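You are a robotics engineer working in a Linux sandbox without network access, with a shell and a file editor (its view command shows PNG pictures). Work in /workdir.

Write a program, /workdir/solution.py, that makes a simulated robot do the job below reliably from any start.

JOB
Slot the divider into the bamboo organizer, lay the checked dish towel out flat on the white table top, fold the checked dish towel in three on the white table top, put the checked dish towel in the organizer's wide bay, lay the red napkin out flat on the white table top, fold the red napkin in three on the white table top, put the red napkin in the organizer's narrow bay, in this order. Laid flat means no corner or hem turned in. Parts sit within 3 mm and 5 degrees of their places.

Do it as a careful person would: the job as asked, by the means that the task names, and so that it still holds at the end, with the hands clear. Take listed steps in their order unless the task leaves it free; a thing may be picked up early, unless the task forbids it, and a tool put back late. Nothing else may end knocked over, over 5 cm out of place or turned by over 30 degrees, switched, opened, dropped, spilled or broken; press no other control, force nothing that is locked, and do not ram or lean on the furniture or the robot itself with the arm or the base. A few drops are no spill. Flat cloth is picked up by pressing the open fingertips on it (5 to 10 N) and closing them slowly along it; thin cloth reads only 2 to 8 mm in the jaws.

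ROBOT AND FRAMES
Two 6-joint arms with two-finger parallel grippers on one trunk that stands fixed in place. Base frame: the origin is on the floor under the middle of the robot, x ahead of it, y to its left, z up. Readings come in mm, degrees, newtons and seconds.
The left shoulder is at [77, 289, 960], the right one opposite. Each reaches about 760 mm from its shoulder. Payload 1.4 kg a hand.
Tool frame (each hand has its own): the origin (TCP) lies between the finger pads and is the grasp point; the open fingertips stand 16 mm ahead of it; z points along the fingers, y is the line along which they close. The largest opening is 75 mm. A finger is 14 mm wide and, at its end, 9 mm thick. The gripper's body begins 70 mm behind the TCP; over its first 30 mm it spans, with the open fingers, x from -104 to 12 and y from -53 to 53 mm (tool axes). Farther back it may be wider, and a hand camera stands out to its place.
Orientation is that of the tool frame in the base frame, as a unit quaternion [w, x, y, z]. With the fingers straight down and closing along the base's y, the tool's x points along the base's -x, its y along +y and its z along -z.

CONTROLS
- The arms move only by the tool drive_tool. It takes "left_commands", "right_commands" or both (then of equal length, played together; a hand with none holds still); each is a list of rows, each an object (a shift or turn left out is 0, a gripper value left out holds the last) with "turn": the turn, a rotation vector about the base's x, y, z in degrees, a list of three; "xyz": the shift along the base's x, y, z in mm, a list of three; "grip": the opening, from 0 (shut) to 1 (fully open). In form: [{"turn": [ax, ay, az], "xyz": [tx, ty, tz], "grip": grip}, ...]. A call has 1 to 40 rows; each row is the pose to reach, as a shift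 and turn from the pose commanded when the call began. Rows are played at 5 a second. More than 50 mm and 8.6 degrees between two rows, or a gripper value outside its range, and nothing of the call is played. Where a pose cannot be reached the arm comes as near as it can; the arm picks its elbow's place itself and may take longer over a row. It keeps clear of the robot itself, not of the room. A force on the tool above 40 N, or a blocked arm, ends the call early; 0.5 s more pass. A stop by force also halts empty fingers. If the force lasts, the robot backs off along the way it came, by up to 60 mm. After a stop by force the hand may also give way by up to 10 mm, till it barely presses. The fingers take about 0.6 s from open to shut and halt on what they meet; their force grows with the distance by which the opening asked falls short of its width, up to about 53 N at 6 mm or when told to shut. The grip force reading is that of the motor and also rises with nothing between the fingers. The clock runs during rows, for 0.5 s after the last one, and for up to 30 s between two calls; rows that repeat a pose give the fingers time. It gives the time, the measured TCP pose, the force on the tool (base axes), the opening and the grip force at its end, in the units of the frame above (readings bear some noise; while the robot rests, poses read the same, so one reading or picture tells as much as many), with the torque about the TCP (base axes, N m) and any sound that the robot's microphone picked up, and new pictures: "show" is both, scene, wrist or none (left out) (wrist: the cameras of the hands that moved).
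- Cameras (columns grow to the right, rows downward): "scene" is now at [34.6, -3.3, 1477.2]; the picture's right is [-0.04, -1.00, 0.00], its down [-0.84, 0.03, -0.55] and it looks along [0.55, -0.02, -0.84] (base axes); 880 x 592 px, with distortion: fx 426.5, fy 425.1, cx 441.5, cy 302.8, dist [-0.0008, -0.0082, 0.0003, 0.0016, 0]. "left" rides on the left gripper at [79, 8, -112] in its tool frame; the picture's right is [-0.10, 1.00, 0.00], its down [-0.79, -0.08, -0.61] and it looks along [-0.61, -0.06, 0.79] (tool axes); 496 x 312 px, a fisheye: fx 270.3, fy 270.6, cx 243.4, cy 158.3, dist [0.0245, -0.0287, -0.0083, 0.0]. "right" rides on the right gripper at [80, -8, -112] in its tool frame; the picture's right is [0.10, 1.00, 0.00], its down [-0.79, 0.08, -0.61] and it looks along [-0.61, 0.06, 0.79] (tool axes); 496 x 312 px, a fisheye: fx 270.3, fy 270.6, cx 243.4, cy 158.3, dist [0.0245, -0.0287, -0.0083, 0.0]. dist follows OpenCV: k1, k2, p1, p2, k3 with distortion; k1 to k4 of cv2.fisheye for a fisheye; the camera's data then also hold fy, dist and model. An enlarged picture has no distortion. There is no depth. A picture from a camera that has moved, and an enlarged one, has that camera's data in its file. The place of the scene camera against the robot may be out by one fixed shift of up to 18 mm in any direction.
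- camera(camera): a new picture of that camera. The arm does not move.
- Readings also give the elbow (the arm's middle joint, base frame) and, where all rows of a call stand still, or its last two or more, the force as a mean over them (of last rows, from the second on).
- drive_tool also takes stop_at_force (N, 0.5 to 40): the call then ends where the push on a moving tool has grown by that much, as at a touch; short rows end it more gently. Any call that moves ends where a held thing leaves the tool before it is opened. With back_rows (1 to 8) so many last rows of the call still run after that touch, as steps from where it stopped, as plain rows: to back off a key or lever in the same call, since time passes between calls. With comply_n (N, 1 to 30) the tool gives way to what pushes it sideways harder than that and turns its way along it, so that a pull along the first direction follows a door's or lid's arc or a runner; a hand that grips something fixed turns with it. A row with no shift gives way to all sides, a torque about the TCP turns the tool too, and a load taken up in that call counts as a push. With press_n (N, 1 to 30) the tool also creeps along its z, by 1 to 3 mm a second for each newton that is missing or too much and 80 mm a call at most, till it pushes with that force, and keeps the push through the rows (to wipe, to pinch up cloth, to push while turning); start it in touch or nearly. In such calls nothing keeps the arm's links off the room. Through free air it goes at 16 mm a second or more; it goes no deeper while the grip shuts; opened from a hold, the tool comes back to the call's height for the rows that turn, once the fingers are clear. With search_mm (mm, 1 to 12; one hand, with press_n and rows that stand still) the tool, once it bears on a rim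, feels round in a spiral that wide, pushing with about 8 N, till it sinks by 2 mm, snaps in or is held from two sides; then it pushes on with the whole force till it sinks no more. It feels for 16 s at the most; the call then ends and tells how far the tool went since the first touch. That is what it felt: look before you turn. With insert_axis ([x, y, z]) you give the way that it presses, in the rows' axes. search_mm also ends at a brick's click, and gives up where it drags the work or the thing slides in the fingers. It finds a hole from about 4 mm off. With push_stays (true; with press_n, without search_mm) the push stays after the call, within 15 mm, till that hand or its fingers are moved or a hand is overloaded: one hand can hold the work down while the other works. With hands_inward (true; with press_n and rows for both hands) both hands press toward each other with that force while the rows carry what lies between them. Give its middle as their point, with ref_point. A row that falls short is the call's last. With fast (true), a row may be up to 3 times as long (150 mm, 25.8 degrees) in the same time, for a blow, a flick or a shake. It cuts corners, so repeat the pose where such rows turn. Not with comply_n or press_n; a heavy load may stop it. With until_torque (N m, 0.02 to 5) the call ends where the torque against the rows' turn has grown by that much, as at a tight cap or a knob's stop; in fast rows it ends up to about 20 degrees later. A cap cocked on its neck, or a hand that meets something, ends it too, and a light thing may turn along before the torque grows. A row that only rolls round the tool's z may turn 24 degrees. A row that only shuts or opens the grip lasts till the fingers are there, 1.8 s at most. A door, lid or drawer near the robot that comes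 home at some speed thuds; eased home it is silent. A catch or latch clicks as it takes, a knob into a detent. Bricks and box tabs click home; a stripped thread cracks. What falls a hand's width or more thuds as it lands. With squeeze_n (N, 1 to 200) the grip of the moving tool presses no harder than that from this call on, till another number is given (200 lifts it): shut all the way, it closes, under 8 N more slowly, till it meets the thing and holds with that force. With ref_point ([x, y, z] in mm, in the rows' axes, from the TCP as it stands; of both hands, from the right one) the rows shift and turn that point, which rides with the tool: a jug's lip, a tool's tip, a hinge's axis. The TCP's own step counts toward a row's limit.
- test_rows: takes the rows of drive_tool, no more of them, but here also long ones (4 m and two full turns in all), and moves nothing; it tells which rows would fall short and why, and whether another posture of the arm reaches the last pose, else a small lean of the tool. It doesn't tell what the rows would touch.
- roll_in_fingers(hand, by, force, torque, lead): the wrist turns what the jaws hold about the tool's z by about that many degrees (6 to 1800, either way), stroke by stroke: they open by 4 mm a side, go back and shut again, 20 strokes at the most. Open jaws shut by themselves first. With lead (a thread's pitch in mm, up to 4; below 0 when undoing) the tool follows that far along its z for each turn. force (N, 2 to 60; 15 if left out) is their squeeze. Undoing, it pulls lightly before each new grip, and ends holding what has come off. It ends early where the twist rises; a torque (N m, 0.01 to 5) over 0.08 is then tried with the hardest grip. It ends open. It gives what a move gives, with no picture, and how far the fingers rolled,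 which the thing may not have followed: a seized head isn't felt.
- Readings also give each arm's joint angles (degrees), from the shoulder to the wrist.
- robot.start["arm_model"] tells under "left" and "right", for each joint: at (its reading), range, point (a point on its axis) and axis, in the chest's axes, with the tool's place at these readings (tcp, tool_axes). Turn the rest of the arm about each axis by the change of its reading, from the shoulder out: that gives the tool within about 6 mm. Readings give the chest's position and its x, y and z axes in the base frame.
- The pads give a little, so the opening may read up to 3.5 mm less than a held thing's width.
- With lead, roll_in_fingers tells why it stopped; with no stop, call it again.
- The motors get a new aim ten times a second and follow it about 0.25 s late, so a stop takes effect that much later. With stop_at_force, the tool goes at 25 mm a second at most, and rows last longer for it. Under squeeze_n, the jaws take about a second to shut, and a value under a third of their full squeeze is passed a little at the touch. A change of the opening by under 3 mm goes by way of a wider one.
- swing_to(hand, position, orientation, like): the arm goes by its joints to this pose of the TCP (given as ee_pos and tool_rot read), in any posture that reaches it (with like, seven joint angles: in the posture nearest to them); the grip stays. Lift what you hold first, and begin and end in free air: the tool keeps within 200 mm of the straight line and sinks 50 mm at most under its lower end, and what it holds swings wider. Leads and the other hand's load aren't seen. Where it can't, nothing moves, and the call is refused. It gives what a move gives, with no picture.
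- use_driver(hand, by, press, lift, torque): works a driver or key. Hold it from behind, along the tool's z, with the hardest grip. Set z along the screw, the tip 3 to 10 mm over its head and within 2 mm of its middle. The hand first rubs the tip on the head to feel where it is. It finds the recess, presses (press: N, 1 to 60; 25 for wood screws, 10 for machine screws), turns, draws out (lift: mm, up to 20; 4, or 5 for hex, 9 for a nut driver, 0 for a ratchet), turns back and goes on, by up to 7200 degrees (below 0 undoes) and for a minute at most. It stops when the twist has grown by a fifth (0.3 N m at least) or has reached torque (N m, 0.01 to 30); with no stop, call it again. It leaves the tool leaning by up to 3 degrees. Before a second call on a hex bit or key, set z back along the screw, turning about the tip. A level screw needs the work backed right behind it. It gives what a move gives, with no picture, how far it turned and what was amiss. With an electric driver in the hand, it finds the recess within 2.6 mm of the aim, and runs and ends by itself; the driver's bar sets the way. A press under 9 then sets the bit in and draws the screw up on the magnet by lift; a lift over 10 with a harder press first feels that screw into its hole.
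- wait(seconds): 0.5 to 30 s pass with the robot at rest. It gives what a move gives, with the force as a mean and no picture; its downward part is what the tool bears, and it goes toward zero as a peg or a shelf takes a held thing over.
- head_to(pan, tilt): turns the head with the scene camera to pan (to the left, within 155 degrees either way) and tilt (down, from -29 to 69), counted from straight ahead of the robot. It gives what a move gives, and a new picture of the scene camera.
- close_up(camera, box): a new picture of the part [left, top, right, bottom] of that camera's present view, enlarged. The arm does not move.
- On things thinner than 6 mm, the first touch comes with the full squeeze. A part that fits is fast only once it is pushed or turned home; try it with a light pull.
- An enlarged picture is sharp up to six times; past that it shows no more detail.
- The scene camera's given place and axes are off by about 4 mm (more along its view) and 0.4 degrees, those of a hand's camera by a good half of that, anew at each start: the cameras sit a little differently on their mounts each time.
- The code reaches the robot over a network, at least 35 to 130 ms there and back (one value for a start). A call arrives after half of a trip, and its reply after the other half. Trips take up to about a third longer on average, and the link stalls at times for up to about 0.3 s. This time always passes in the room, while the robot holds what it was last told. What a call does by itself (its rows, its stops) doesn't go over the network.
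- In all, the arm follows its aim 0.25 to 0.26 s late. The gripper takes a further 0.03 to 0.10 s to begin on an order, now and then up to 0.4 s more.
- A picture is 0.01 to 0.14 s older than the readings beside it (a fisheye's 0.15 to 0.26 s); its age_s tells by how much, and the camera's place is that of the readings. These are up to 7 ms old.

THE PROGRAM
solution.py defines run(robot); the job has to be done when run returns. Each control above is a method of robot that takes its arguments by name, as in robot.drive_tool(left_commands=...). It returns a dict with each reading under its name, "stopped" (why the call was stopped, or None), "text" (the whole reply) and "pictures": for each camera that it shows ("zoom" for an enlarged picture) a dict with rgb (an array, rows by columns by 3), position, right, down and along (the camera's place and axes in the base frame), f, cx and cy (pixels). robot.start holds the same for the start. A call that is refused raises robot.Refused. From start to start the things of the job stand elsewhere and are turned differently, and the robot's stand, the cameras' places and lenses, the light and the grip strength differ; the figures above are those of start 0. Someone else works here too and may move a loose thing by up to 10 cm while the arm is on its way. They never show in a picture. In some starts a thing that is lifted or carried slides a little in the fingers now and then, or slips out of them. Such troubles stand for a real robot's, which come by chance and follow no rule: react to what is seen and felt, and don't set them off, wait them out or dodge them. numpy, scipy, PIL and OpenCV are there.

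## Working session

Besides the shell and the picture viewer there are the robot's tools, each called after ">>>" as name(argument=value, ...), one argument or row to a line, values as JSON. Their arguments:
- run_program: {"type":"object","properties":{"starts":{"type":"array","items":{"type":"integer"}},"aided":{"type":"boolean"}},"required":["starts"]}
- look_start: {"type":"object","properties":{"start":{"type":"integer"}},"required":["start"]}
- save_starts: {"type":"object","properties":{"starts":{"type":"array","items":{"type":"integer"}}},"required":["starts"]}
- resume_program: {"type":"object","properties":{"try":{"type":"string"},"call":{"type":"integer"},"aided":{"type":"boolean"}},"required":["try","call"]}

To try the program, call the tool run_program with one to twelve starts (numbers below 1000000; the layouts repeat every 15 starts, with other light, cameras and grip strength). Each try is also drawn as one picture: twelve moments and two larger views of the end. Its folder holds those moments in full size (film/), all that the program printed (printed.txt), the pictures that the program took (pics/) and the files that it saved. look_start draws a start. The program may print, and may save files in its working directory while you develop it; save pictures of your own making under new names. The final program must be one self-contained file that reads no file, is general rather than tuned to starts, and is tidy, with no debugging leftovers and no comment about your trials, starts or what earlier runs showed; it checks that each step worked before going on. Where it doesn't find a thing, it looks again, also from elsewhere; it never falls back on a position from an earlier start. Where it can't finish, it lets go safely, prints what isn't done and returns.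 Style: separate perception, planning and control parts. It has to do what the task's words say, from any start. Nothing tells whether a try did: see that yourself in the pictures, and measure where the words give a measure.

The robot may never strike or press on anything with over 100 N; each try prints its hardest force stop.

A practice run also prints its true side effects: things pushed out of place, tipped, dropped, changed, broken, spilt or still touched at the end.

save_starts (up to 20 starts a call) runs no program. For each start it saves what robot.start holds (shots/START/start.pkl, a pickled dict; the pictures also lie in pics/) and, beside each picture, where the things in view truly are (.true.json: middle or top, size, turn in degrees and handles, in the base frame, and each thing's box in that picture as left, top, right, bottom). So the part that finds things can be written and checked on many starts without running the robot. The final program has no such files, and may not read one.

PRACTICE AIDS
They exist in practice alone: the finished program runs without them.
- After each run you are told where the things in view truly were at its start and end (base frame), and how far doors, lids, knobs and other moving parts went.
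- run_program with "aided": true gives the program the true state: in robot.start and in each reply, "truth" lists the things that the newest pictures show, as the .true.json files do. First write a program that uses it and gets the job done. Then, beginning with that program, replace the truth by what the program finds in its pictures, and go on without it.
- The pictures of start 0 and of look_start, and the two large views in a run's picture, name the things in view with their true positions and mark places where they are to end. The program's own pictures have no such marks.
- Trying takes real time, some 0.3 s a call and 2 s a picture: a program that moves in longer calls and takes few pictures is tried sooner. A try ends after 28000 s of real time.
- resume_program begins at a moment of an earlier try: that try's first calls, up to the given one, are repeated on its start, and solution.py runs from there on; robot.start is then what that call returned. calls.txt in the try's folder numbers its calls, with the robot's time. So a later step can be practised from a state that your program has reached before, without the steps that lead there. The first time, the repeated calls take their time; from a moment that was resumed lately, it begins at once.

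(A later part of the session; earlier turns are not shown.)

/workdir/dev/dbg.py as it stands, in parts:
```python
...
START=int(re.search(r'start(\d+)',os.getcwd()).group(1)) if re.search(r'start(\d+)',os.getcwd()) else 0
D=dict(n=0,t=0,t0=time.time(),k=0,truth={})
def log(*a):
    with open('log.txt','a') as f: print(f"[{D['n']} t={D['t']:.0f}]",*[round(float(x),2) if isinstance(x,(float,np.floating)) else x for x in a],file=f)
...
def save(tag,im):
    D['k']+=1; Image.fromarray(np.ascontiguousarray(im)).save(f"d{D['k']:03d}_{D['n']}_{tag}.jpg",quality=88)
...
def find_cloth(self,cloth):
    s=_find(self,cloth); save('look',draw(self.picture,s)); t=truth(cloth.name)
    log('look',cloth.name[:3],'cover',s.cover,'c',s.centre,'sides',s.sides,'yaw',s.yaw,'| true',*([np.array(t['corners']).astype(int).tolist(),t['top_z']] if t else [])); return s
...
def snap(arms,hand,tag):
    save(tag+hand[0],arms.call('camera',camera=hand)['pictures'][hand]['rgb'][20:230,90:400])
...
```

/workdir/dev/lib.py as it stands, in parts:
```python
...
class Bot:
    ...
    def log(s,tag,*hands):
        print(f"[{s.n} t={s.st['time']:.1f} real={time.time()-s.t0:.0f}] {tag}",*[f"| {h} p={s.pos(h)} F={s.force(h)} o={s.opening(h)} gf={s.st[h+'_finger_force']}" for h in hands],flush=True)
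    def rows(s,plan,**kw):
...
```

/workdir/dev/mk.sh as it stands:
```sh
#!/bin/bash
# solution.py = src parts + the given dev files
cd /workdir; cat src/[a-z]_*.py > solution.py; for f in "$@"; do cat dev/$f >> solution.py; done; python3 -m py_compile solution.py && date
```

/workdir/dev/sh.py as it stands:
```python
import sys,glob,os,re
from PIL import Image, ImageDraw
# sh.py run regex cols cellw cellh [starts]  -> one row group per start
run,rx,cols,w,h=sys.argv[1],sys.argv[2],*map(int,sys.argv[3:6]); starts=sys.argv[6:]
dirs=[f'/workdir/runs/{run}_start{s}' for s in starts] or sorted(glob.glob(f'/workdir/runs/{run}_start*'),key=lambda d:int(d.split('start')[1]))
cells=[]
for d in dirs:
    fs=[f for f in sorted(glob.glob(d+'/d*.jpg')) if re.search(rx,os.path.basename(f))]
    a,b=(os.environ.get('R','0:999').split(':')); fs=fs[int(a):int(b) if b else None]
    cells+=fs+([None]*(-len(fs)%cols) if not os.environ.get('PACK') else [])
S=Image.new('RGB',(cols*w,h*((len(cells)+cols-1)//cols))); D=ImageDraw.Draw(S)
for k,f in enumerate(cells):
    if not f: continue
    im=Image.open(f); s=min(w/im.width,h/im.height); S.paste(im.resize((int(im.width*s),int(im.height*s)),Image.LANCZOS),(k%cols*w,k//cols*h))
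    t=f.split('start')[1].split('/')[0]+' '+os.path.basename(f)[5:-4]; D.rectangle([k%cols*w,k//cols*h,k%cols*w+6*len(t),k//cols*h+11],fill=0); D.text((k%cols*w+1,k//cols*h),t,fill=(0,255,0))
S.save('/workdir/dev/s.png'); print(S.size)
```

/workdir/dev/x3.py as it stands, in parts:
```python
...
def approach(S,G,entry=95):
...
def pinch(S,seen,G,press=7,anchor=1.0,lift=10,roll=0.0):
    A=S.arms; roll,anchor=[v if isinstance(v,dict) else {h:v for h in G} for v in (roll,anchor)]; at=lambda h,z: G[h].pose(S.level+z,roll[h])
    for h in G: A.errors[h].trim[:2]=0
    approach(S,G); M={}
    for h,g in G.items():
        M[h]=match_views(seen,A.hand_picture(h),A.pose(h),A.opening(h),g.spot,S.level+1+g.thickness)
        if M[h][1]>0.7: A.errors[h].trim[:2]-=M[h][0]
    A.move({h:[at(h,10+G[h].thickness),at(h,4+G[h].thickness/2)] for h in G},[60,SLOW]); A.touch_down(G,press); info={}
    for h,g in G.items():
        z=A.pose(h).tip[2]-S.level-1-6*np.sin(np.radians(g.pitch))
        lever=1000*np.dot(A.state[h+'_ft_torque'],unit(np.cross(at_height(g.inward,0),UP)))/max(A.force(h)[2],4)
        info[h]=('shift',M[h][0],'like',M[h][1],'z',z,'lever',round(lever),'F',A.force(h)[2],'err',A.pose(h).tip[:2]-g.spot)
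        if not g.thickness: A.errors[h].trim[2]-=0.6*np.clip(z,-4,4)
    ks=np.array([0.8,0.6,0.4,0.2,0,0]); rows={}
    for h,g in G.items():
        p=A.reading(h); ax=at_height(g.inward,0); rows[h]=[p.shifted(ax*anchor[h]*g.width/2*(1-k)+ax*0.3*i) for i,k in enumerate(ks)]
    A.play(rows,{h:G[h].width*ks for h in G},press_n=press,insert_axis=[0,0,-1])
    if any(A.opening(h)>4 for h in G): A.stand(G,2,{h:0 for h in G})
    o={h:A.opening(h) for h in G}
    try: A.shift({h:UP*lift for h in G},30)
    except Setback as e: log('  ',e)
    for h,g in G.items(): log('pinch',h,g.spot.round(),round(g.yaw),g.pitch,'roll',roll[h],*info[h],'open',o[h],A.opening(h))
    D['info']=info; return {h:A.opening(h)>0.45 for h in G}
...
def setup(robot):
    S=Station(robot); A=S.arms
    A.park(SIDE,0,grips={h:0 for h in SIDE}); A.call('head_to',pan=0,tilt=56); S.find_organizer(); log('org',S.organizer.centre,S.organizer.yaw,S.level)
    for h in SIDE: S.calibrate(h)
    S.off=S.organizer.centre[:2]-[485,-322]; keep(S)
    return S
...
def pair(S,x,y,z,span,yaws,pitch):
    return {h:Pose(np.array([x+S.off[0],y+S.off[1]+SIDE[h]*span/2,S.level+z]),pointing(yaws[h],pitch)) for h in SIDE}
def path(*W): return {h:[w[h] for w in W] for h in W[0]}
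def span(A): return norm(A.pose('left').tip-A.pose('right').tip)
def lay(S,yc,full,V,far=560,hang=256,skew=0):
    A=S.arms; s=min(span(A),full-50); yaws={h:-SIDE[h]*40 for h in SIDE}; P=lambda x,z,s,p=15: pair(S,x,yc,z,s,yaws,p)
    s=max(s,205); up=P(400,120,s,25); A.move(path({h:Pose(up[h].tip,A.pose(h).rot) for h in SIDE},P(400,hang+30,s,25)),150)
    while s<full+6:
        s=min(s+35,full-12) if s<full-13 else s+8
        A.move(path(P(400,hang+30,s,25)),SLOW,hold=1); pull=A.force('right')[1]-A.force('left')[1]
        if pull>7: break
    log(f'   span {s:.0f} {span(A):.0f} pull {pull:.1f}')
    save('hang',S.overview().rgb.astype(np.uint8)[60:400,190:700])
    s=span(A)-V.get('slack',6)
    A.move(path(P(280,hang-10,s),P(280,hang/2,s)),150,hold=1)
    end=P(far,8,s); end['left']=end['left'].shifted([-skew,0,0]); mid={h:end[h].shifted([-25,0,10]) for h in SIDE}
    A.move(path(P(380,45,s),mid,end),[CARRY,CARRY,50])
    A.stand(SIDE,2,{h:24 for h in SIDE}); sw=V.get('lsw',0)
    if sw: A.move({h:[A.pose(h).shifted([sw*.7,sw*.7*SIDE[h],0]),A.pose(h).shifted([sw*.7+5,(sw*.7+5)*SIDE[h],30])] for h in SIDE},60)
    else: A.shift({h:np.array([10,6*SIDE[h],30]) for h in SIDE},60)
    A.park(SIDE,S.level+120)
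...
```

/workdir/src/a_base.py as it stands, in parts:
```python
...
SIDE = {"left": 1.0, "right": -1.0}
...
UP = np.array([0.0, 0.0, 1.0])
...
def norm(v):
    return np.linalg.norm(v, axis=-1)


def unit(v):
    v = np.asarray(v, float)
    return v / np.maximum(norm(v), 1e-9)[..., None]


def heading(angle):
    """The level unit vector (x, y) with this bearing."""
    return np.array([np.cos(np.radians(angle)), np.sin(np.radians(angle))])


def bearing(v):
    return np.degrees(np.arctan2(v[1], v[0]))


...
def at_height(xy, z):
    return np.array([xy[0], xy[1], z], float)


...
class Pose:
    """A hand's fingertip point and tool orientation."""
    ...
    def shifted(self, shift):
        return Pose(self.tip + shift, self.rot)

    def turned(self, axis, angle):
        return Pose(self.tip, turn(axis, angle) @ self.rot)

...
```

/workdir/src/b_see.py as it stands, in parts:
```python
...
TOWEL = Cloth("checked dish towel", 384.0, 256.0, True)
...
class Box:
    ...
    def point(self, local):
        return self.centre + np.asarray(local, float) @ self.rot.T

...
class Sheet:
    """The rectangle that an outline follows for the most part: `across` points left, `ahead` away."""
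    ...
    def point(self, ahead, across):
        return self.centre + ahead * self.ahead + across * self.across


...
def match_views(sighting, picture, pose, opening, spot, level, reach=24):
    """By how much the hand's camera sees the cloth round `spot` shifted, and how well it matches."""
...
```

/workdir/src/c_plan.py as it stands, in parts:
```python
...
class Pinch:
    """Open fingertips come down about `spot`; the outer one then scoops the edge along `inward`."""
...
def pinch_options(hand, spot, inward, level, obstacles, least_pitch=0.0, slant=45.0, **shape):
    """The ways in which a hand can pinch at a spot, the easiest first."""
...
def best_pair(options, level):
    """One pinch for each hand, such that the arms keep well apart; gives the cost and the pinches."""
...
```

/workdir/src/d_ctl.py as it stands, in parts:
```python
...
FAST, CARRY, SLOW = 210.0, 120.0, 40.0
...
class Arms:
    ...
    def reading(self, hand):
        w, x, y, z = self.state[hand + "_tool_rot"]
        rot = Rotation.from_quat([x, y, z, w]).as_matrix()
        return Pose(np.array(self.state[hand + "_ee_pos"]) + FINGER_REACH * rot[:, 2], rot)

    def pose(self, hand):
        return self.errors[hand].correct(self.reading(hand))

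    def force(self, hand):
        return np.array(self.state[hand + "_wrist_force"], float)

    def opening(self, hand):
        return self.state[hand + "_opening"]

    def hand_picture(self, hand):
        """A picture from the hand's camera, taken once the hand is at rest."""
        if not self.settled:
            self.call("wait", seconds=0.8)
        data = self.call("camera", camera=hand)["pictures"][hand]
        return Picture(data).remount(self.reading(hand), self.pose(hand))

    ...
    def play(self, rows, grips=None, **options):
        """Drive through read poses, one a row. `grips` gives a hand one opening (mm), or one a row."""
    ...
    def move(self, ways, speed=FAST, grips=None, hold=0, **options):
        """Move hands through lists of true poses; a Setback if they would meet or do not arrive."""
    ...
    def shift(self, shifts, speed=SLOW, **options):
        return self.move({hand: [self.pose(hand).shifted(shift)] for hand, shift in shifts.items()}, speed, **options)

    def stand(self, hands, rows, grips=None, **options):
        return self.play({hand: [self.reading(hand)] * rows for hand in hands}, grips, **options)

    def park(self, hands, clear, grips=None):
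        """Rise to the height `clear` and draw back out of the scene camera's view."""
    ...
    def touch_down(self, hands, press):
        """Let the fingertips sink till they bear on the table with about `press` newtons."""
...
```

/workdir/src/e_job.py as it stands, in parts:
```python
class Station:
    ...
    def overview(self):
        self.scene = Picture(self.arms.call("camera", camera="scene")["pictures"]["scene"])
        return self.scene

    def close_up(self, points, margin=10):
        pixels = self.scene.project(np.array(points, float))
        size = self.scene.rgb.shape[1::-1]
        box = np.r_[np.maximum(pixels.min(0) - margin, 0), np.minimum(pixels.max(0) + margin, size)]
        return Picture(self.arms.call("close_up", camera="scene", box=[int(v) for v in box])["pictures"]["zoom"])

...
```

View /workdir/dev/s.png

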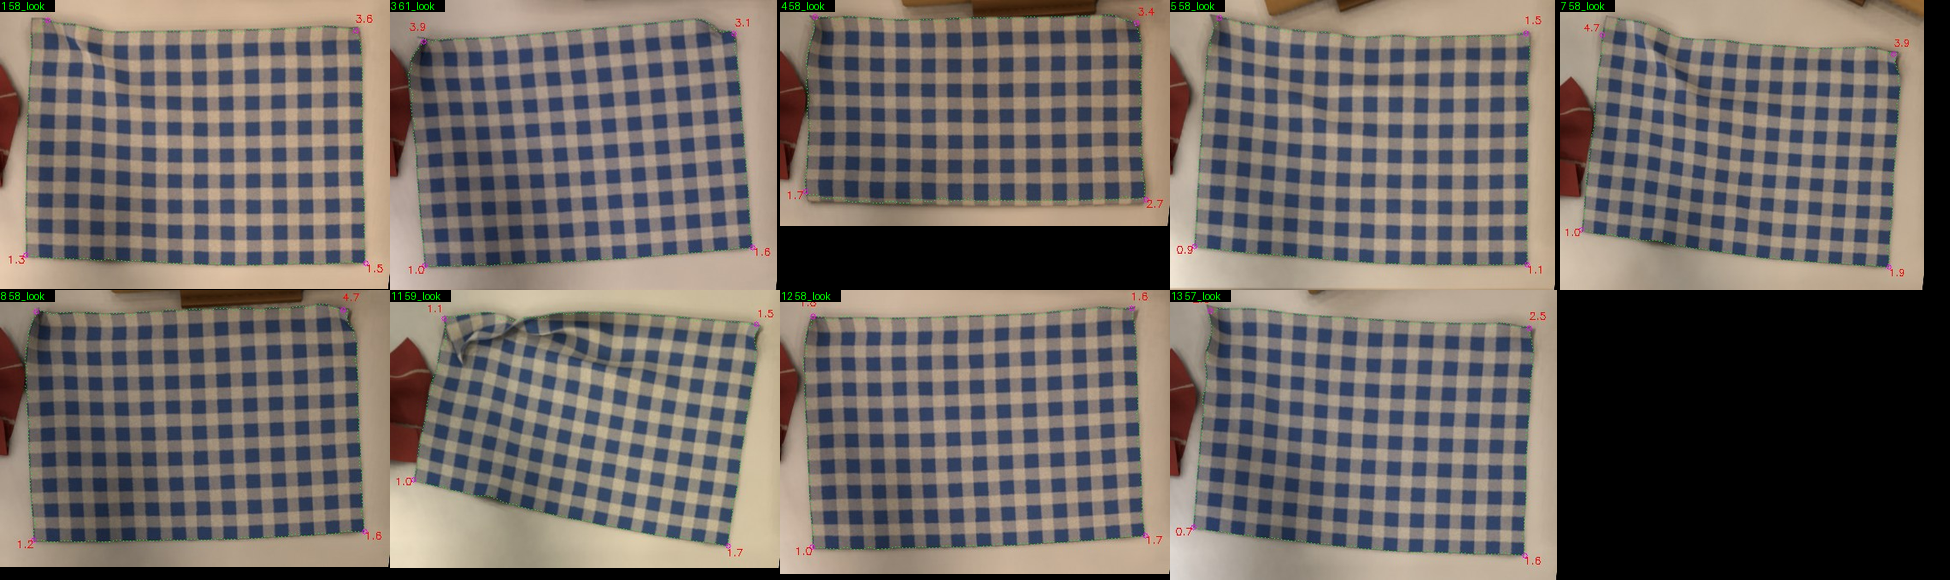

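```bash
cd /workdir && cut -c1-250 dev/x4.py; R=1:12 python3 dev/sh.py 015 'look' 6 320 235 1 12; grep -E "pinch|look" runs/015_start12/log.txt | sed -E 's/shift.*open/open/; s/cover.*true//' | cut -c1-150 | head -24
```

```text
def lagtest(robot):
    S=Station(robot); A=S.arms
    A.park(SIDE,0,grips={h:0 for h in SIDE}); A.call('head_to',pan=0,tilt=56); S.find_organizer(); log('org',S.organizer.centre,S.organizer.yaw,S.level)
    st=[(-130, 340, 170, -60, 20), (0, 320, 130, -85, 20), (-5, 220, 130, -70, 30), (-90, 200, 190, -55, 35)]
    for i in (0,1,2,3,1,3,0):
        x,y,hh,yaw,p=st[i]; A.move({'left':[Pose(at_height(S.organizer.centre[:2]+[x,y],S.level+hh),pointing(yaw,p))]},hold=1); log(i,A.state['left_ee_pos'],A.state['left_joint angles'])
        for j in range(2):
            A.call('camera',camera='left'); log(i,A.state['left_ee_pos'],A.state['left_joint angles']); A.call('wait',seconds=1)
@guarded
def run(robot):
    if START==2: return lagtest(robot)
    S=setup(robot); A=S.arms; V={}; rng=np.random.default_rng(START)
    seen=S.find_cloth(TOWEL); grab_pair(S,seen,{'right':S.off+[403,-46],'left':S.off+[371,108]}); lay(S,62,364,V,skew=20,far=570)
    for n in range(13):
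        seen=S.find_cloth(TOWEL); sh=Sheet(seen.line); G={}; P={}; C={}
        for h in SIDE:
            p=sh.point(-sh.depth/2,SIDE[h]*sh.span/2); c=min(seen.corners,key=lambda c:norm(c.point-p))
            if c.point[0]-S.off[0]<300: log('too near edge'); continue
            skew=rng.choice([0,45,90]); ins=rng.choice([12,17,24]); roll=rng.choice([0,-2,-4]) if skew<90 else 0; an=rng.choice([0,1]) if skew<90 else 0; w=rng.choice([32,44]); 
            axis=bearing(-c.outward)+SIDE[h]*skew*(1 if skew==90 else rng.choice([-1,1])); yaw=wrap(axis+90-azimuth(h,c.point),180)+azimuth(h,c.point)
            G[h]=Pinch(h,c.point-c.outward*ins,heading(axis),yaw,0,w); P[h]=dict(skew=int(skew),ins=int(ins),roll=int(roll),an=int(an),w=int(w),flaw=round(float(c.flaw),1)); C[h]=c
        if not G: break
        try: ok=pinch(S,seen,G,roll={h:P[h]['roll'] for h in G},anchor={h:P[h]['an'] for h in G})
        except Setback as e: log('SB',e); ok={}
        for h in ok: snap(A,h,f'p{n}') if n<4 else 0
        o={h:A.opening(h) for h in G}
        for h in ok: log('RES',dict(P[h],ok=bool(ok[h]),open=o[h],lever=D['info'][h][7],z=round(float(D['info'][h][5]),1),like=round(D['info'][h][3],2)))
        try:
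            goal={h:at_height(S.off+[338,62+SIDE[h]*178],S.level+8) if ok.get(h) else A.pose(h).tip for h in G}
            goal={h:A.pose(h).tip+np.clip(goal[h]-A.pose(h).tip,-20,20) for h in G}
            A.move({h:[A.pose(h).shifted(UP*25),Pose(goal[h]+UP*10,A.pose(h).rot),Pose(goal[h],A.pose(h).rot)] for h in G},80)
        except Setback as e: log('SB',e)
        log('HELD',{h:(o[h],A.opening(h)) for h in G})
        A.stand(G,2,{h:24 for h in G}); A.shift({h:at_height(C[h].outward*10,30) for h in G},60); A.park(G,S.level+100)
(1920, 940)
[35 t=51] look che  [[371, 108, 741], [403, -46, 741], [545, -16, 748], [517, 165, 743]] 799.0
[42 t=63] pinch left [392. 108.] 0 27 roll 0 open 1.9 1.9
[42 t=63] pinch right [422. -37.] 35 27 roll 0 open 1.9 1.9
[58 t=90] look che  [[317, 250, 741], [332, -134, 741], [583, -120, 761], [579, 243, 748]] 763.0
[65 t=100] pinch left [335. 242.] -4 0 roll -4 open 0.7 0.3
[65 t=100] pinch right [ 347. -126.] -40 0 roll -2 open 0.1 0.1
[73 t=108] look che  [[316, 251, 741], [326, -127, 741], [580, -118, 761], [571, 252, 757]] 761.0
[83 t=122] look che  [[316, 251, 741], [326, -127, 741], [580, -118, 761], [571, 252, 757]] 761.0
[90 t=134] pinch left [336. 238.] 41 0 roll -2 open 0.0 0.0
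[90 t=134] pinch right [ 344. -116.] -41 0 roll -2 open 0.0 0.0
[98 t=141] look che  [[318, 248, 741], [326, -128, 741], [580, -118, 761], [571, 253, 756]] 761.0
[108 t=158] look che  [[318, 248, 741], [326, -128, 741], [580, -118, 761], [571, 253, 756]] 761.0
[115 t=169] pinch left [343. 231.] -48 0 roll 0 open 1.5 0.1
[115 t=169] pinch right [ 341. -120.] -41 0 roll -4 open 0.0 0.0
[121 t=177] look che  [[308, 263, 741], [320, -119, 741], [574, -108, 761], [563, 264, 753]] 761.0
[128 t=195] pinch left [334. 247.] 45 0 roll -4 open 0.2 0.2
[128 t=195] pinch right [ 343. -102.] 49 0 roll 0 open 2.1 2.1
[134 t=203] look che  [[300, 242, 741], [321, -132, 760], [561, -116, 761], [558, 257, 753]] 762.0
[141 t=215] pinch left [317. 235.] -88 0 roll -4 open 1.5 1.5
[141 t=215] pinch right [ 344. -116.] -26 0 roll -4 open 0.0 0.0
[147 t=223] look che  [[307, 252, 757], [315, -126, 745], [565, -115, 761], [557, 259, 753]] 761.0
[154 t=240] pinch left [336. 244.] -46 0 roll 0 open 0.0 0.0
[154 t=240] pinch right [ 334. -113.] 8 0 roll 0 open 0.0 0.0
[160 t=247] look che  [[298, 264, 747], [313, -116, 742], [561, -104, 761], [551, 268, 753]] 761.0
```

View /workdir/dev/s.png

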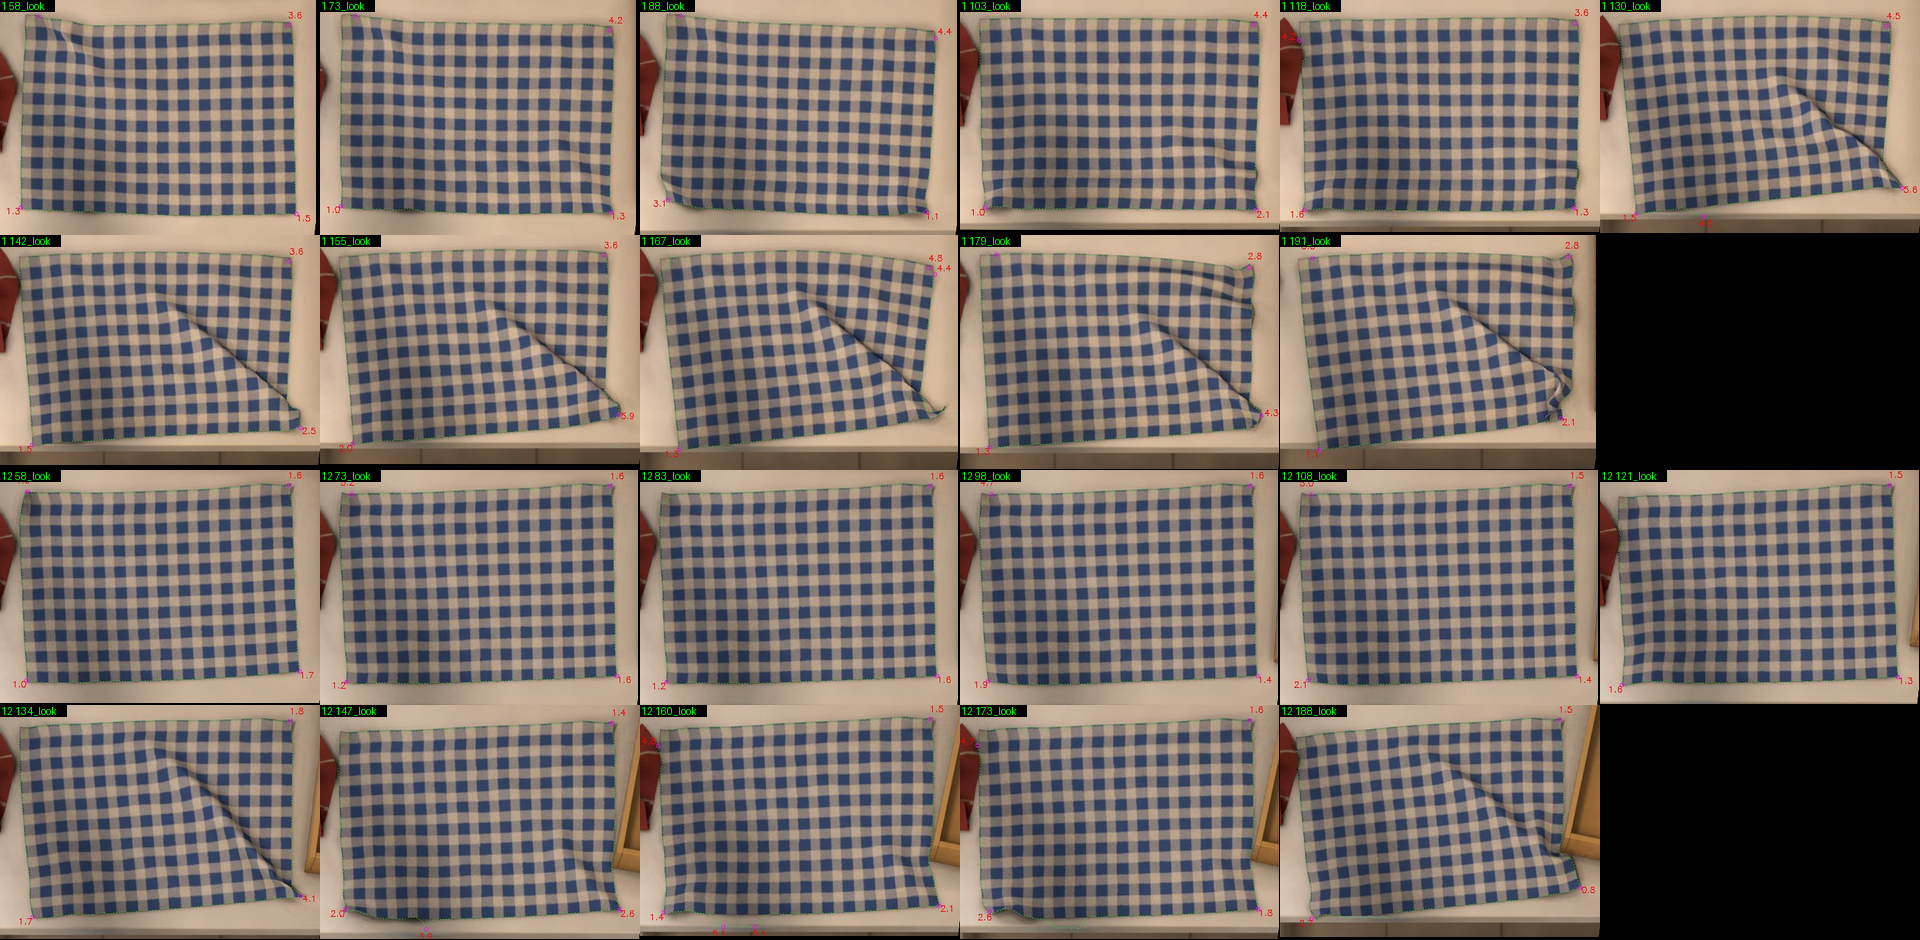

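```bash
cd /workdir && sed -i '/^@guarded/,$d' dev/x3.py && cat > dev/x6.py <<'EOF'
def lever(A,h,g): return 1000*np.dot(A.state[h+'_ft_torque'],unit(np.cross(at_height(g.inward,0),UP)))/max(A.force(h)[2],4)
def pinch2(S,seen,G,P,press=7,level=0,first=None,look=True):
    A=S.arms; at=lambda h,z: G[h].pose(S.level+z,P[h].get('roll',0))
    if look:
        for h in G: A.errors[h].trim[:2]=0
    approach(S,G); M={h:(0,0) for h in G}
    for h,g in G.items():
        if not look: break
        M[h]=match_views(seen,A.hand_picture(h),A.pose(h),A.opening(h),g.spot,S.level+1+g.thickness)
        if M[h][1]>0.6: A.errors[h].trim[:2]-=M[h][0]
    A.move({h:[at(h,10+G[h].thickness),at(h,4+G[h].thickness/2)] for h in G},[60,SLOW]); A.touch_down(G,first or press); L={h:[round(lever(A,h,G[h]))] for h in G}
    for size in (1.5,1.0,0.6)[:level]:
        rows={h:[A.reading(h).turned(np.cross(at_height(g.inward,0),UP),size*np.clip(lever(A,h,g)/(g.width/2+3),-1,1))]*2 for h,g in G.items()}
        A.play(rows,press_n=first or press,insert_axis=[0,0,-1])
        for h in G: L[h].append(round(lever(A,h,G[h])))
    for h,g in G.items():
        z=A.pose(h).tip[2]-S.level-1-6*np.sin(np.radians(g.pitch))
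        if not g.thickness: A.errors[h].trim[2]-=0.6*np.clip(z,-4,4)
    ks=np.array([0.8,0.6,0.4,0.2,0,0]); rows={}
    for h,g in G.items():
        p=A.reading(h); ax=at_height(g.inward,0); rows[h]=[p.shifted(ax*P[h].get('an',0)*g.width/2*(1-k)+ax*0.3*i) for i,k in enumerate(ks)]
    A.play(rows,{h:np.maximum(G[h].width*ks,P[h].get('floor',0)) for h in G},press_n=press,insert_axis=[0,0,-1])
    if any(A.opening(h)>6 for h in G): A.stand(G,2,{h:P[h].get('floor',0) for h in G})
    o={h:A.opening(h) for h in G}
    try: A.shift({h:UP*12 for h in G},30)
    except Setback as e: log('  ',e)
    ok={h:A.opening(h)>0.45 for h in G}
    for h,g in G.items(): log('RES',dict(P[h],h=h[0],w=g.width,pitch=int(g.pitch),press=press,first=first,level=level,ok=int(ok[h]),open=A.opening(h),o0=o[h],F=A.state[h+'_finger_force'],lever=L[h],like=round(M[h][1],2)))
    D['lever']={h:L[h][-1] for h in G}
    return ok
def unpinch(S,W,press=6,inward=None,an=None):
    A=S.arms; A.touch_down(W,press); ks=np.array([0.2,0.4,0.6,0.8,1,1,1]); rows={}
    for h in W:
        p=A.reading(h); ax=unit(p.rot[:,1]*[1,1,0]); ax*=np.sign(ax[:2]@inward[h]) if inward else 0
        rows[h]=[p.shifted(-ax*(an[h] if an else 0)*W[h]/2*k+ax*0.3*i) for i,k in enumerate(ks)]
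    A.play(rows,{h:W[h]*ks for h in W},press_n=press,insert_axis=[0,0,-1])
    A.shift({h:UP*30 for h in W},60)
KINDS=dict(scoop=dict(skew=0,ins=15,w=44,an=1,roll=-1),tail=dict(skew=0,ins=29,w=38,an=1),tail30=dict(skew=0,ins=24,w=30,an=1),tail0=dict(skew=0,ins=30,w=40,an=0),cross=dict(skew=90,ins=27,w=36,an=0),crossout=dict(skew=90,ins=15,w=44,an=0),
  soft=dict(skew=0,ins=15,w=44,an=1,roll=-1,floor=1.0),small=dict(skew=0,ins=9,w=30,an=1,roll=-1))
def options(S,h,c,k,least=0):
    k=KINDS[k]; spot=c.point-c.outward*k['ins']; o=[]
    for sk in ((-15,0,15) if k['skew']==0 else (75,90,105)): o+=pinch_options(h,spot,heading(bearing(-c.outward)+sk),S.level,[S.organizer],least,0,width=k['w'])
    return sorted(o,key=lambda p:p.cost)
def grasp2(S,seen,G,P,**kw):
    P={h:dict(P[h]) for h in G}
    for n in range(4):
        ok=pinch2(S,seen,G,P,**kw); G={h:v for h,v in G.items() if not ok[h]}
        if not G: return True
        for h in G: P[h]['roll']=P[h].get('roll',0)-1.2*np.sign(D['lever'][h]); P[h]['n']=n+1
        unpinch(S,{h:G[h].width for h in G},inward={h:G[h].inward for h in G},an={h:P[h].get('an',0) for h in G})
    return False
def lay2(S,yc,full,P,far=560,hang=256,skew=0,extra=0):
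    A=S.arms; s=min(span(A),full-50); yaws={h:-SIDE[h]*40 for h in SIDE}
    if P['skew']: yaws={h:SIDE[h]*35 for h in SIDE}
    Q=lambda x,z,s,p=15: pair(S,x,yc,z,s,yaws,p)
    s=max(s,205); up=Q(400,120,s,25); A.move(path({h:Pose(up[h].tip,A.pose(h).rot) for h in SIDE},Q(400,hang+30,s,25)),150)
    while s<full+10:
        s=min(s+35,full-42) if s<full-43 else s+8
        A.move(path(Q(400,hang+30,s,25)),SLOW,hold=1); pull=A.force('right')[1]-A.force('left')[1]
        if pull>7: break
    log(f'   span {s:.0f} {span(A):.0f} pull {pull:.1f}')
    save('hang',S.overview().rgb.astype(np.uint8)[60:400,190:700])
    s=span(A)-6
    A.move(path(Q(280,hang-10,s),Q(280,hang/2,s)),150,hold=1)
    end=Q(far,8,s); end['left']=end['left'].shifted([-skew,0,0]); mid={h:end[h].shifted([-25,0,10]) for h in SIDE}
    A.move(path(Q(380,45,s),mid,end),[CARRY,CARRY,50])
    for h in SIDE: snap(A,h,'land')
    unpinch(S,{h:P['w']+extra for h in SIDE},inward={h:np.array([-1,-SIDE[h]]) for h in SIDE},an={h:P['an'] for h in SIDE})
    A.park(SIDE,S.level+120)
def crops(S,seen,tag,ends):
    sh=Sheet(seen.line)
    for e in ends:
        for h in SIDE:
            p=sh.point(e*(sh.depth/2-15),SIDE[h]*(sh.span/2-15)); save('C'+tag+h[0],S.close_up([[p[0]+a,p[1]+b,S.level] for a in (-38,38) for b in (-38,38)],0).rgb.astype(np.uint8)[::2,::2])
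@guarded
def run(robot):
    rng=np.random.default_rng(START); i=START%15
    k1=['tail','tail30','cross','crossout','soft','tail0'][i%6]; k2=['small','crossout','tail','tail30','tail0','cross','soft'][i%7]; extra=[6,25][i//6%2]; log(k1,k2,extra)
    S=setup(robot); A=S.arms
    seen=S.find_cloth(TOWEL); T={'right':S.off+[403,-46],'left':S.off+[371,108]}; C={h:min(seen.corners,key=lambda c:norm(c.point-T[h])) for h in SIDE}
    cost,G=best_pair({h:options(S,h,C[h],k1) for h in SIDE},S.level)
    if G is None: G={h:Pinch(h,C[h].point-C[h].outward*KINDS[k1]['ins'],heading(y+90*SIDE[h]),y,27,KINDS[k1]['w']) for h,y in (('left',0),('right',35))}; log('old')
    if not grasp2(S,seen,G,{h:dict(KINDS[k1],k=k1,heap=1) for h in SIDE}): return
    lay2(S,60,364,KINDS[k1],skew=15,far=560,extra=extra); seen=S.find_cloth(TOWEL); crops(S,seen,k1+str(extra),[1])
    sh=Sheet(seen.line); C={h:min(seen.corners,key=lambda c:norm(c.point-sh.point(-sh.depth/2,SIDE[h]*sh.span/2))) for h in SIDE}
    O={h:options(S,h,C[h],k2) for h in SIDE}; G={h:O[h][0] for h in SIDE if O[h] and C[h].point[0]-S.off[0]>298}
    if G:
        grasp2(S,seen,G,{h:dict(KINDS[k2],k=k2) for h in SIDE}); W={h:[A.pose(h).shifted(at_height(-C[h].outward*8,45)),A.pose(h).shifted(UP*-6)] for h in G}
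        A.move(W,80); unpinch(S,{h:G[h].width+extra for h in G},inward={h:G[h].inward for h in G},an={h:KINDS[k2]['an'] for h in G}); A.park(SIDE,S.level+100)
        seen=S.find_cloth(TOWEL); crops(S,seen,k2+str(extra),[-1])
    for n in range(9):
        sh=Sheet(seen.line); G={}; P={}
        for h in SIDE:
            G[h]=Pinch(h,sh.point(-sh.depth/2+rng.choice([14,30]),SIDE[h]*rng.uniform(95,125)),sh.across,sh.yaw,rng.choice([0,18,32]),float(rng.choice([36,50,66]))); P[h]=dict(k='edge',roll=0)
        press,first=[(7,None),(12,None),(18,None),(7,18)][rng.integers(4)]
        try:
            pinch2(S,seen,G,P,press=press,first=first,level=int(rng.choice([0,3])),look=n%3==0)
            A.move({h:[A.pose(h).shifted(UP*25),A.pose(h).shifted(UP*-6)] for h in G},80); log('HELD',[A.opening(h) for h in G])
        except Setback as e: log('SB',e)
        unpinch(S,{h:G[h].width+4 for h in G})
        if n%3==2: A.park(SIDE,S.level+100); seen=S.find_cloth(TOWEL)
EOF
dev/mk.sh dbg.py x3.py x6.py
```

```text
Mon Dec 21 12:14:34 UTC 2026
```

>>> run_program(
  starts=[0,1,2,3,4,5,6,7,8,9,10,11],
  aided=true,
)

```text
start 0: the program ran to its end; ended at 445 s after 237 calls; force stops 0; side effects: none; picture: runs/018_start0/film.png
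truly, at the start (base frame, mm): bamboo divider middle [633.0, 25.0, 772.0], turned -69.0 degrees; checked dish towel middle [470.0, 50.0, 759.0]; white table top top [635.0, -22.0, 740.0], turned 90.0 degrees; organizer's wide bay top [485.0, -260.0, 744.0], turned 0.0 degrees; red napkin middle [466.0, 354.0, 762.0]; organizer's narrow bay top [485.0, -406.0, 744.0], turned 0.0 degrees; bamboo organizer middle [485.0, -322.0, 762.0], turned 0.0 degrees; slotted rest middle [633.0, 25.0, 751.0], turned -69.0 degrees
truly, at the end (base frame, mm): bamboo divider middle [633.0, 25.0, 772.0], turned -69.0 degrees; checked dish towel middle [448.0, 99.0, 743.0]; white table top top [635.0, -22.0, 740.0], turned 90.0 degrees; organizer's wide bay top [485.0, -260.0, 744.0], turned 0.0 degrees; red napkin middle [466.0, 354.0, 762.0]; organizer's narrow bay top [485.0, -406.0, 744.0], turned 0.0 degrees; bamboo organizer middle [485.0, -322.0, 762.0], turned 0.0 degrees

start 1: the program ran to its end; ended at 433 s after 237 calls; force stops 0; side effects: none; picture: runs/018_start1/film.png
truly, at the start (base frame, mm): bamboo divider middle [677.0, 41.0, 772.0], turned -92.0 degrees; checked dish towel middle [470.0, 49.0, 759.0]; white table top top [635.0, -22.0, 740.0], turned 90.0 degrees; organizer's wide bay top [485.0, -261.0, 744.0], turned 0.0 degrees; red napkin middle [466.0, 353.0, 762.0]; organizer's narrow bay top [485.0, -407.0, 744.0], turned 0.0 degrees; bamboo organizer middle [485.0, -322.0, 762.0], turned 0.0 degrees
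truly, at the end (base frame, mm): bamboo divider middle [677.0, 41.0, 772.0], turned -92.0 degrees; checked dish towel middle [351.0, 87.0, 722.0]; white table top top [635.0, -22.0, 740.0], turned 90.0 degrees; organizer's wide bay top [485.0, -261.0, 744.0], turned 0.0 degrees; red napkin middle [464.0, 353.0, 760.0]; organizer's narrow bay top [485.0, -407.0, 744.0], turned 0.0 degrees; bamboo organizer middle [485.0, -322.0, 762.0], turned 0.0 degrees

start 2: the program ran to its end; ended at 129 s after 85 calls; force stops 0; side effects: check towel is still touched; picture: runs/018_start2/film.png
truly, at the start (base frame, mm): bamboo divider middle [674.0, 7.0, 772.0], turned -107.0 degrees; checked dish towel middle [470.0, 49.0, 759.0]; white table top top [635.0, -22.0, 740.0], turned 90.0 degrees; organizer's wide bay top [485.0, -261.0, 744.0], turned 0.0 degrees; red napkin middle [466.0, 353.0, 762.0]; organizer's narrow bay top [485.0, -407.0, 744.0], turned 0.0 degrees; bamboo organizer middle [485.0, -322.0, 762.0], turned 0.0 degrees; slotted rest middle [674.0, 7.0, 751.0], turned -107.0 degrees
truly, at the end (base frame, mm): bamboo divider middle [674.0, 7.0, 772.0], turned -107.0 degrees; checked dish towel middle [474.0, 57.0, 756.0]; white table top top [635.0, -22.0, 740.0], turned 90.0 degrees; red napkin middle [466.0, 353.0, 762.0]; slotted rest middle [674.0, 7.0, 751.0], turned -107.0 degrees; bamboo organizer middle [485.0, -322.0, 762.0], turned 0.0 degrees

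start 3: the program ran to its end; ended at 439 s after 243 calls; force stops 0; side effects: none; picture: runs/018_start3/film.png
truly, at the start (base frame, mm): bamboo divider middle [653.0, 1.0, 772.0], turned -86.0 degrees; checked dish towel middle [470.0, 49.0, 759.0]; white table top top [635.0, -22.0, 740.0], turned 90.0 degrees; organizer's wide bay top [485.0, -261.0, 744.0], turned 0.0 degrees; red napkin middle [466.0, 353.0, 762.0]; organizer's narrow bay top [485.0, -407.0, 744.0], turned 0.0 degrees; bamboo organizer middle [485.0, -322.0, 762.0], turned 0.0 degrees; slotted rest middle [653.0, 1.0, 751.0], turned -86.0 degrees
truly, at the end (base frame, mm): bamboo divider middle [653.0, 1.0, 772.0], turned -86.0 degrees; checked dish towel middle [428.0, 121.0, 743.0]; white table top top [635.0, -22.0, 740.0], turned 90.0 degrees; organizer's wide bay top [485.0, -261.0, 744.0], turned 0.0 degrees; red napkin middle [470.0, 356.0, 761.0]; organizer's narrow bay top [485.0, -407.0, 744.0], turned 0.0 degrees; bamboo organizer middle [485.0, -322.0, 762.0], turned 0.0 degrees

start 4: the program ran to its end; ended at 172 s after 109 calls; force stops 0; side effects: none; picture: runs/018_start4/film.png
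truly, at the start (base frame, mm): bamboo divider middle [625.0, 5.0, 772.0], turned -87.0 degrees; checked dish towel middle [470.0, 49.0, 759.0]; white table top top [635.0, -22.0, 740.0], turned 90.0 degrees; organizer's wide bay top [485.0, -261.0, 744.0], turned 0.0 degrees; red napkin middle [466.0, 353.0, 762.0]; organizer's narrow bay top [485.0, -407.0, 744.0], turned 0.0 degrees; bamboo organizer middle [485.0, -322.0, 762.0], turned 0.0 degrees; slotted rest middle [625.0, 5.0, 751.0], turned -87.0 degrees
truly, at the end (base frame, mm): bamboo divider middle [625.0, 5.0, 772.0], turned -87.0 degrees; checked dish towel middle [431.0, 79.0, 741.0]; white table top top [635.0, -22.0, 740.0], turned 90.0 degrees; red napkin middle [466.0, 353.0, 762.0]; organizer's narrow bay top [484.0, -411.0, 744.0], turned -1.0 degrees; slotted rest middle [625.0, 5.0, 751.0], turned -87.0 degrees; bamboo organizer middle [486.0, -326.0, 762.0], turned -1.0 degrees
EXC

start 5: the program ran to its end; ended at 296 s after 151 calls; force stops 0; side effects: none; picture: runs/018_start5/film.png
truly, at the start (base frame, mm): bamboo divider middle [650.0, 34.0, 772.0], turned -70.0 degrees; checked dish towel middle [470.0, 49.0, 759.0]; white table top top [635.0, -22.0, 740.0], turned 90.0 degrees; organizer's wide bay top [485.0, -261.0, 744.0], turned 0.0 degrees; red napkin middle [466.0, 353.0, 762.0]; organizer's narrow bay top [485.0, -407.0, 744.0], turned 0.0 degrees; bamboo organizer middle [485.0, -322.0, 762.0], turned 0.0 degrees; slotted rest middle [650.0, 34.0, 751.0], turned -70.0 degrees
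truly, at the end (base frame, mm): bamboo divider middle [650.0, 34.0, 772.0], turned -70.0 degrees; checked dish towel middle [481.0, 61.0, 746.0]; white table top top [635.0, -22.0, 740.0], turned 90.0 degrees; organizer's wide bay top [485.0, -261.0, 744.0], turned 0.0 degrees; red napkin middle [466.0, 353.0, 762.0]; slotted rest middle [650.0, 34.0, 751.0], turned -70.0 degrees; bamboo organizer middle [485.0, -322.0, 762.0], turned 0.0 degrees
EXC

start 6: the program ran to its end; ended at 195 s after 137 calls; force stops 0; side effects: none; picture: runs/018_start6/film.png
truly, at the start (base frame, mm): bamboo divider middle [610.0, 19.0, 772.0], turned -91.0 degrees; checked dish towel middle [470.0, 50.0, 759.0]; white table top top [635.0, -22.0, 740.0], turned 90.0 degrees; organizer's wide bay top [485.0, -260.0, 744.0], turned 0.0 degrees; red napkin middle [466.0, 354.0, 762.0]; organizer's narrow bay top [485.0, -406.0, 744.0], turned 0.0 degrees; bamboo organizer middle [485.0, -322.0, 762.0], turned 0.0 degrees; slotted rest middle [610.0, 19.0, 751.0], turned -91.0 degrees
truly, at the end (base frame, mm): bamboo divider middle [617.0, 15.0, 772.0], turned -83.0 degrees; checked dish towel middle [458.0, 57.0, 743.0]; white table top top [635.0, -22.0, 740.0], turned 90.0 degrees; organizer's wide bay top [487.0, -266.0, 744.0], turned -1.0 degrees; red napkin middle [466.0, 354.0, 762.0]; bamboo organizer middle [486.0, -327.0, 762.0], turned -1.0 degrees; slotted rest middle [617.0, 16.0, 751.0], turned -83.0 degrees
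EXC

start 7: the program ran to its end; ended at 226 s after 143 calls; force stops 0; side effects: none; picture: runs/018_start7/film.png
truly, at the start (base frame, mm): bamboo divider middle [704.0, -12.0, 772.0], turned -117.0 degrees; checked dish towel middle [470.0, 49.0, 759.0]; white table top top [635.0, -22.0, 740.0], turned 90.0 degrees; organizer's wide bay top [485.0, -261.0, 744.0], turned 0.0 degrees; red napkin middle [466.0, 353.0, 762.0]; organizer's narrow bay top [485.0, -407.0, 744.0], turned 0.0 degrees; bamboo organizer middle [485.0, -322.0, 762.0], turned 0.0 degrees; slotted rest middle [704.0, -12.0, 751.0], turned -117.0 degrees
truly, at the end (base frame, mm): bamboo divider middle [704.0, -12.0, 772.0], turned -117.0 degrees; checked dish towel middle [434.0, 74.0, 742.0]; white table top top [635.0, -22.0, 740.0], turned 90.0 degrees; organizer's wide bay top [485.0, -261.0, 744.0], turned 0.0 degrees; red napkin middle [466.0, 353.0, 762.0]; organizer's narrow bay top [485.0, -407.0, 744.0], turned 0.0 degrees; bamboo organizer middle [485.0, -322.0, 762.0], turned 0.0 degrees; slotted rest middle [704.0, -12.0, 751.0], turned -117.0 degrees
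EXC

start 8: the program ran to its end; ended at 478 s after 241 calls; force stops 0; side effects: none; picture: runs/018_start8/film.png
truly, at the start (base frame, mm): bamboo divider middle [615.0, 18.0, 772.0], turned -88.0 degrees; checked dish towel middle [470.0, 50.0, 759.0]; white table top top [635.0, -22.0, 740.0], turned 90.0 degrees; organizer's wide bay top [485.0, -260.0, 744.0], turned 0.0 degrees; red napkin middle [466.0, 354.0, 762.0]; organizer's narrow bay top [485.0, -406.0, 744.0], turned 0.0 degrees; bamboo organizer middle [485.0, -322.0, 762.0], turned 0.0 degrees; slotted rest middle [615.0, 18.0, 751.0], turned -88.0 degrees
truly, at the end (base frame, mm): bamboo divider middle [625.0, 22.0, 772.0], turned -79.0 degrees; checked dish towel middle [459.0, 88.0, 745.0]; white table top top [635.0, -22.0, 740.0], turned 90.0 degrees; organizer's wide bay top [485.0, -260.0, 744.0], turned 0.0 degrees; red napkin middle [466.0, 346.0, 758.0]; organizer's narrow bay top [485.0, -406.0, 744.0], turned 0.0 degrees; bamboo organizer middle [485.0, -322.0, 762.0], turned 0.0 degrees

start 9: the program ran to its end; ended at 108 s after 73 calls; force stops 0; side effects: check towel is still touched; picture: runs/018_start9/film.png
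truly, at the start (base frame, mm): bamboo divider middle [628.0, 69.0, 772.0], turned -102.0 degrees; checked dish towel middle [470.0, 49.0, 759.0]; white table top top [635.0, -22.0, 740.0], turned 90.0 degrees; organizer's wide bay top [485.0, -261.0, 744.0], turned 0.0 degrees; red napkin middle [466.0, 353.0, 762.0]; organizer's narrow bay top [485.0, -407.0, 744.0], turned 0.0 degrees; bamboo organizer middle [485.0, -322.0, 762.0], turned 0.0 degrees; slotted rest middle [628.0, 69.0, 751.0], turned -102.0 degrees
truly, at the end (base frame, mm): bamboo divider middle [628.0, 69.0, 772.0], turned -102.0 degrees; checked dish towel middle [428.0, 80.0, 861.0]; organizer's wide bay top [485.0, -261.0, 744.0], turned 0.0 degrees; red napkin middle [466.0, 353.0, 762.0]; organizer's narrow bay top [485.0, -407.0, 744.0], turned 0.0 degrees; slotted rest middle [628.0, 69.0, 751.0], turned -102.0 degrees; bamboo organizer middle [485.0, -322.0, 762.0], turned 0.0 degrees
EXC

start 10: the program ran to its end; ended at 211 s after 143 calls; force stops 0; side effects: none; picture: runs/018_start10/film.png
truly, at the start (base frame, mm): bamboo divider middle [620.0, 13.0, 772.0], turned -94.0 degrees; checked dish towel middle [470.0, 49.0, 759.0]; white table top top [635.0, -22.0, 740.0], turned 90.0 degrees; organizer's wide bay top [485.0, -261.0, 744.0], turned 0.0 degrees; red napkin middle [466.0, 353.0, 762.0]; organizer's narrow bay top [485.0, -407.0, 744.0], turned 0.0 degrees; bamboo organizer middle [485.0, -322.0, 762.0], turned 0.0 degrees; slotted rest middle [620.0, 13.0, 751.0], turned -94.0 degrees
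truly, at the end (base frame, mm): bamboo divider middle [624.0, 11.0, 772.0], turned -89.0 degrees; checked dish towel middle [411.0, 41.0, 741.0]; white table top top [635.0, -22.0, 740.0], turned 90.0 degrees; organizer's wide bay top [491.0, -273.0, 744.0], turned -3.0 degrees; red napkin middle [466.0, 353.0, 762.0]; organizer's narrow bay top [485.0, -418.0, 744.0], turned -3.0 degrees; bamboo organizer middle [488.0, -334.0, 762.0], turned -3.0 degrees; slotted rest middle [624.0, 11.0, 751.0], turned -90.0 degrees
EXC

start 11: the program ran to its end; ended at 453 s after 221 calls; force stops 0; side effects: none; picture: runs/018_start11/film.png
truly, at the start (base frame, mm): bamboo divider middle [722.0, -64.0, 772.0], turned -88.0 degrees; checked dish towel middle [470.0, 49.0, 759.0]; white table top top [635.0, -22.0, 740.0], turned 90.0 degrees; organizer's wide bay top [485.0, -261.0, 744.0], turned 0.0 degrees; red napkin middle [466.0, 353.0, 762.0]; organizer's narrow bay top [485.0, -407.0, 744.0], turned 0.0 degrees; bamboo organizer middle [485.0, -322.0, 762.0], turned 0.0 degrees
truly, at the end (base frame, mm): bamboo divider middle [722.0, -64.0, 772.0], turned -88.0 degrees; checked dish towel middle [443.0, 98.0, 744.0]; white table top top [635.0, -22.0, 740.0], turned 90.0 degrees; organizer's wide bay top [485.0, -261.0, 744.0], turned 0.0 degrees; red napkin middle [467.0, 355.0, 761.0]; organizer's narrow bay top [485.0, -407.0, 744.0], turned 0.0 degrees; bamboo organizer middle [485.0, -322.0, 762.0], turned 0.0 degrees
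```

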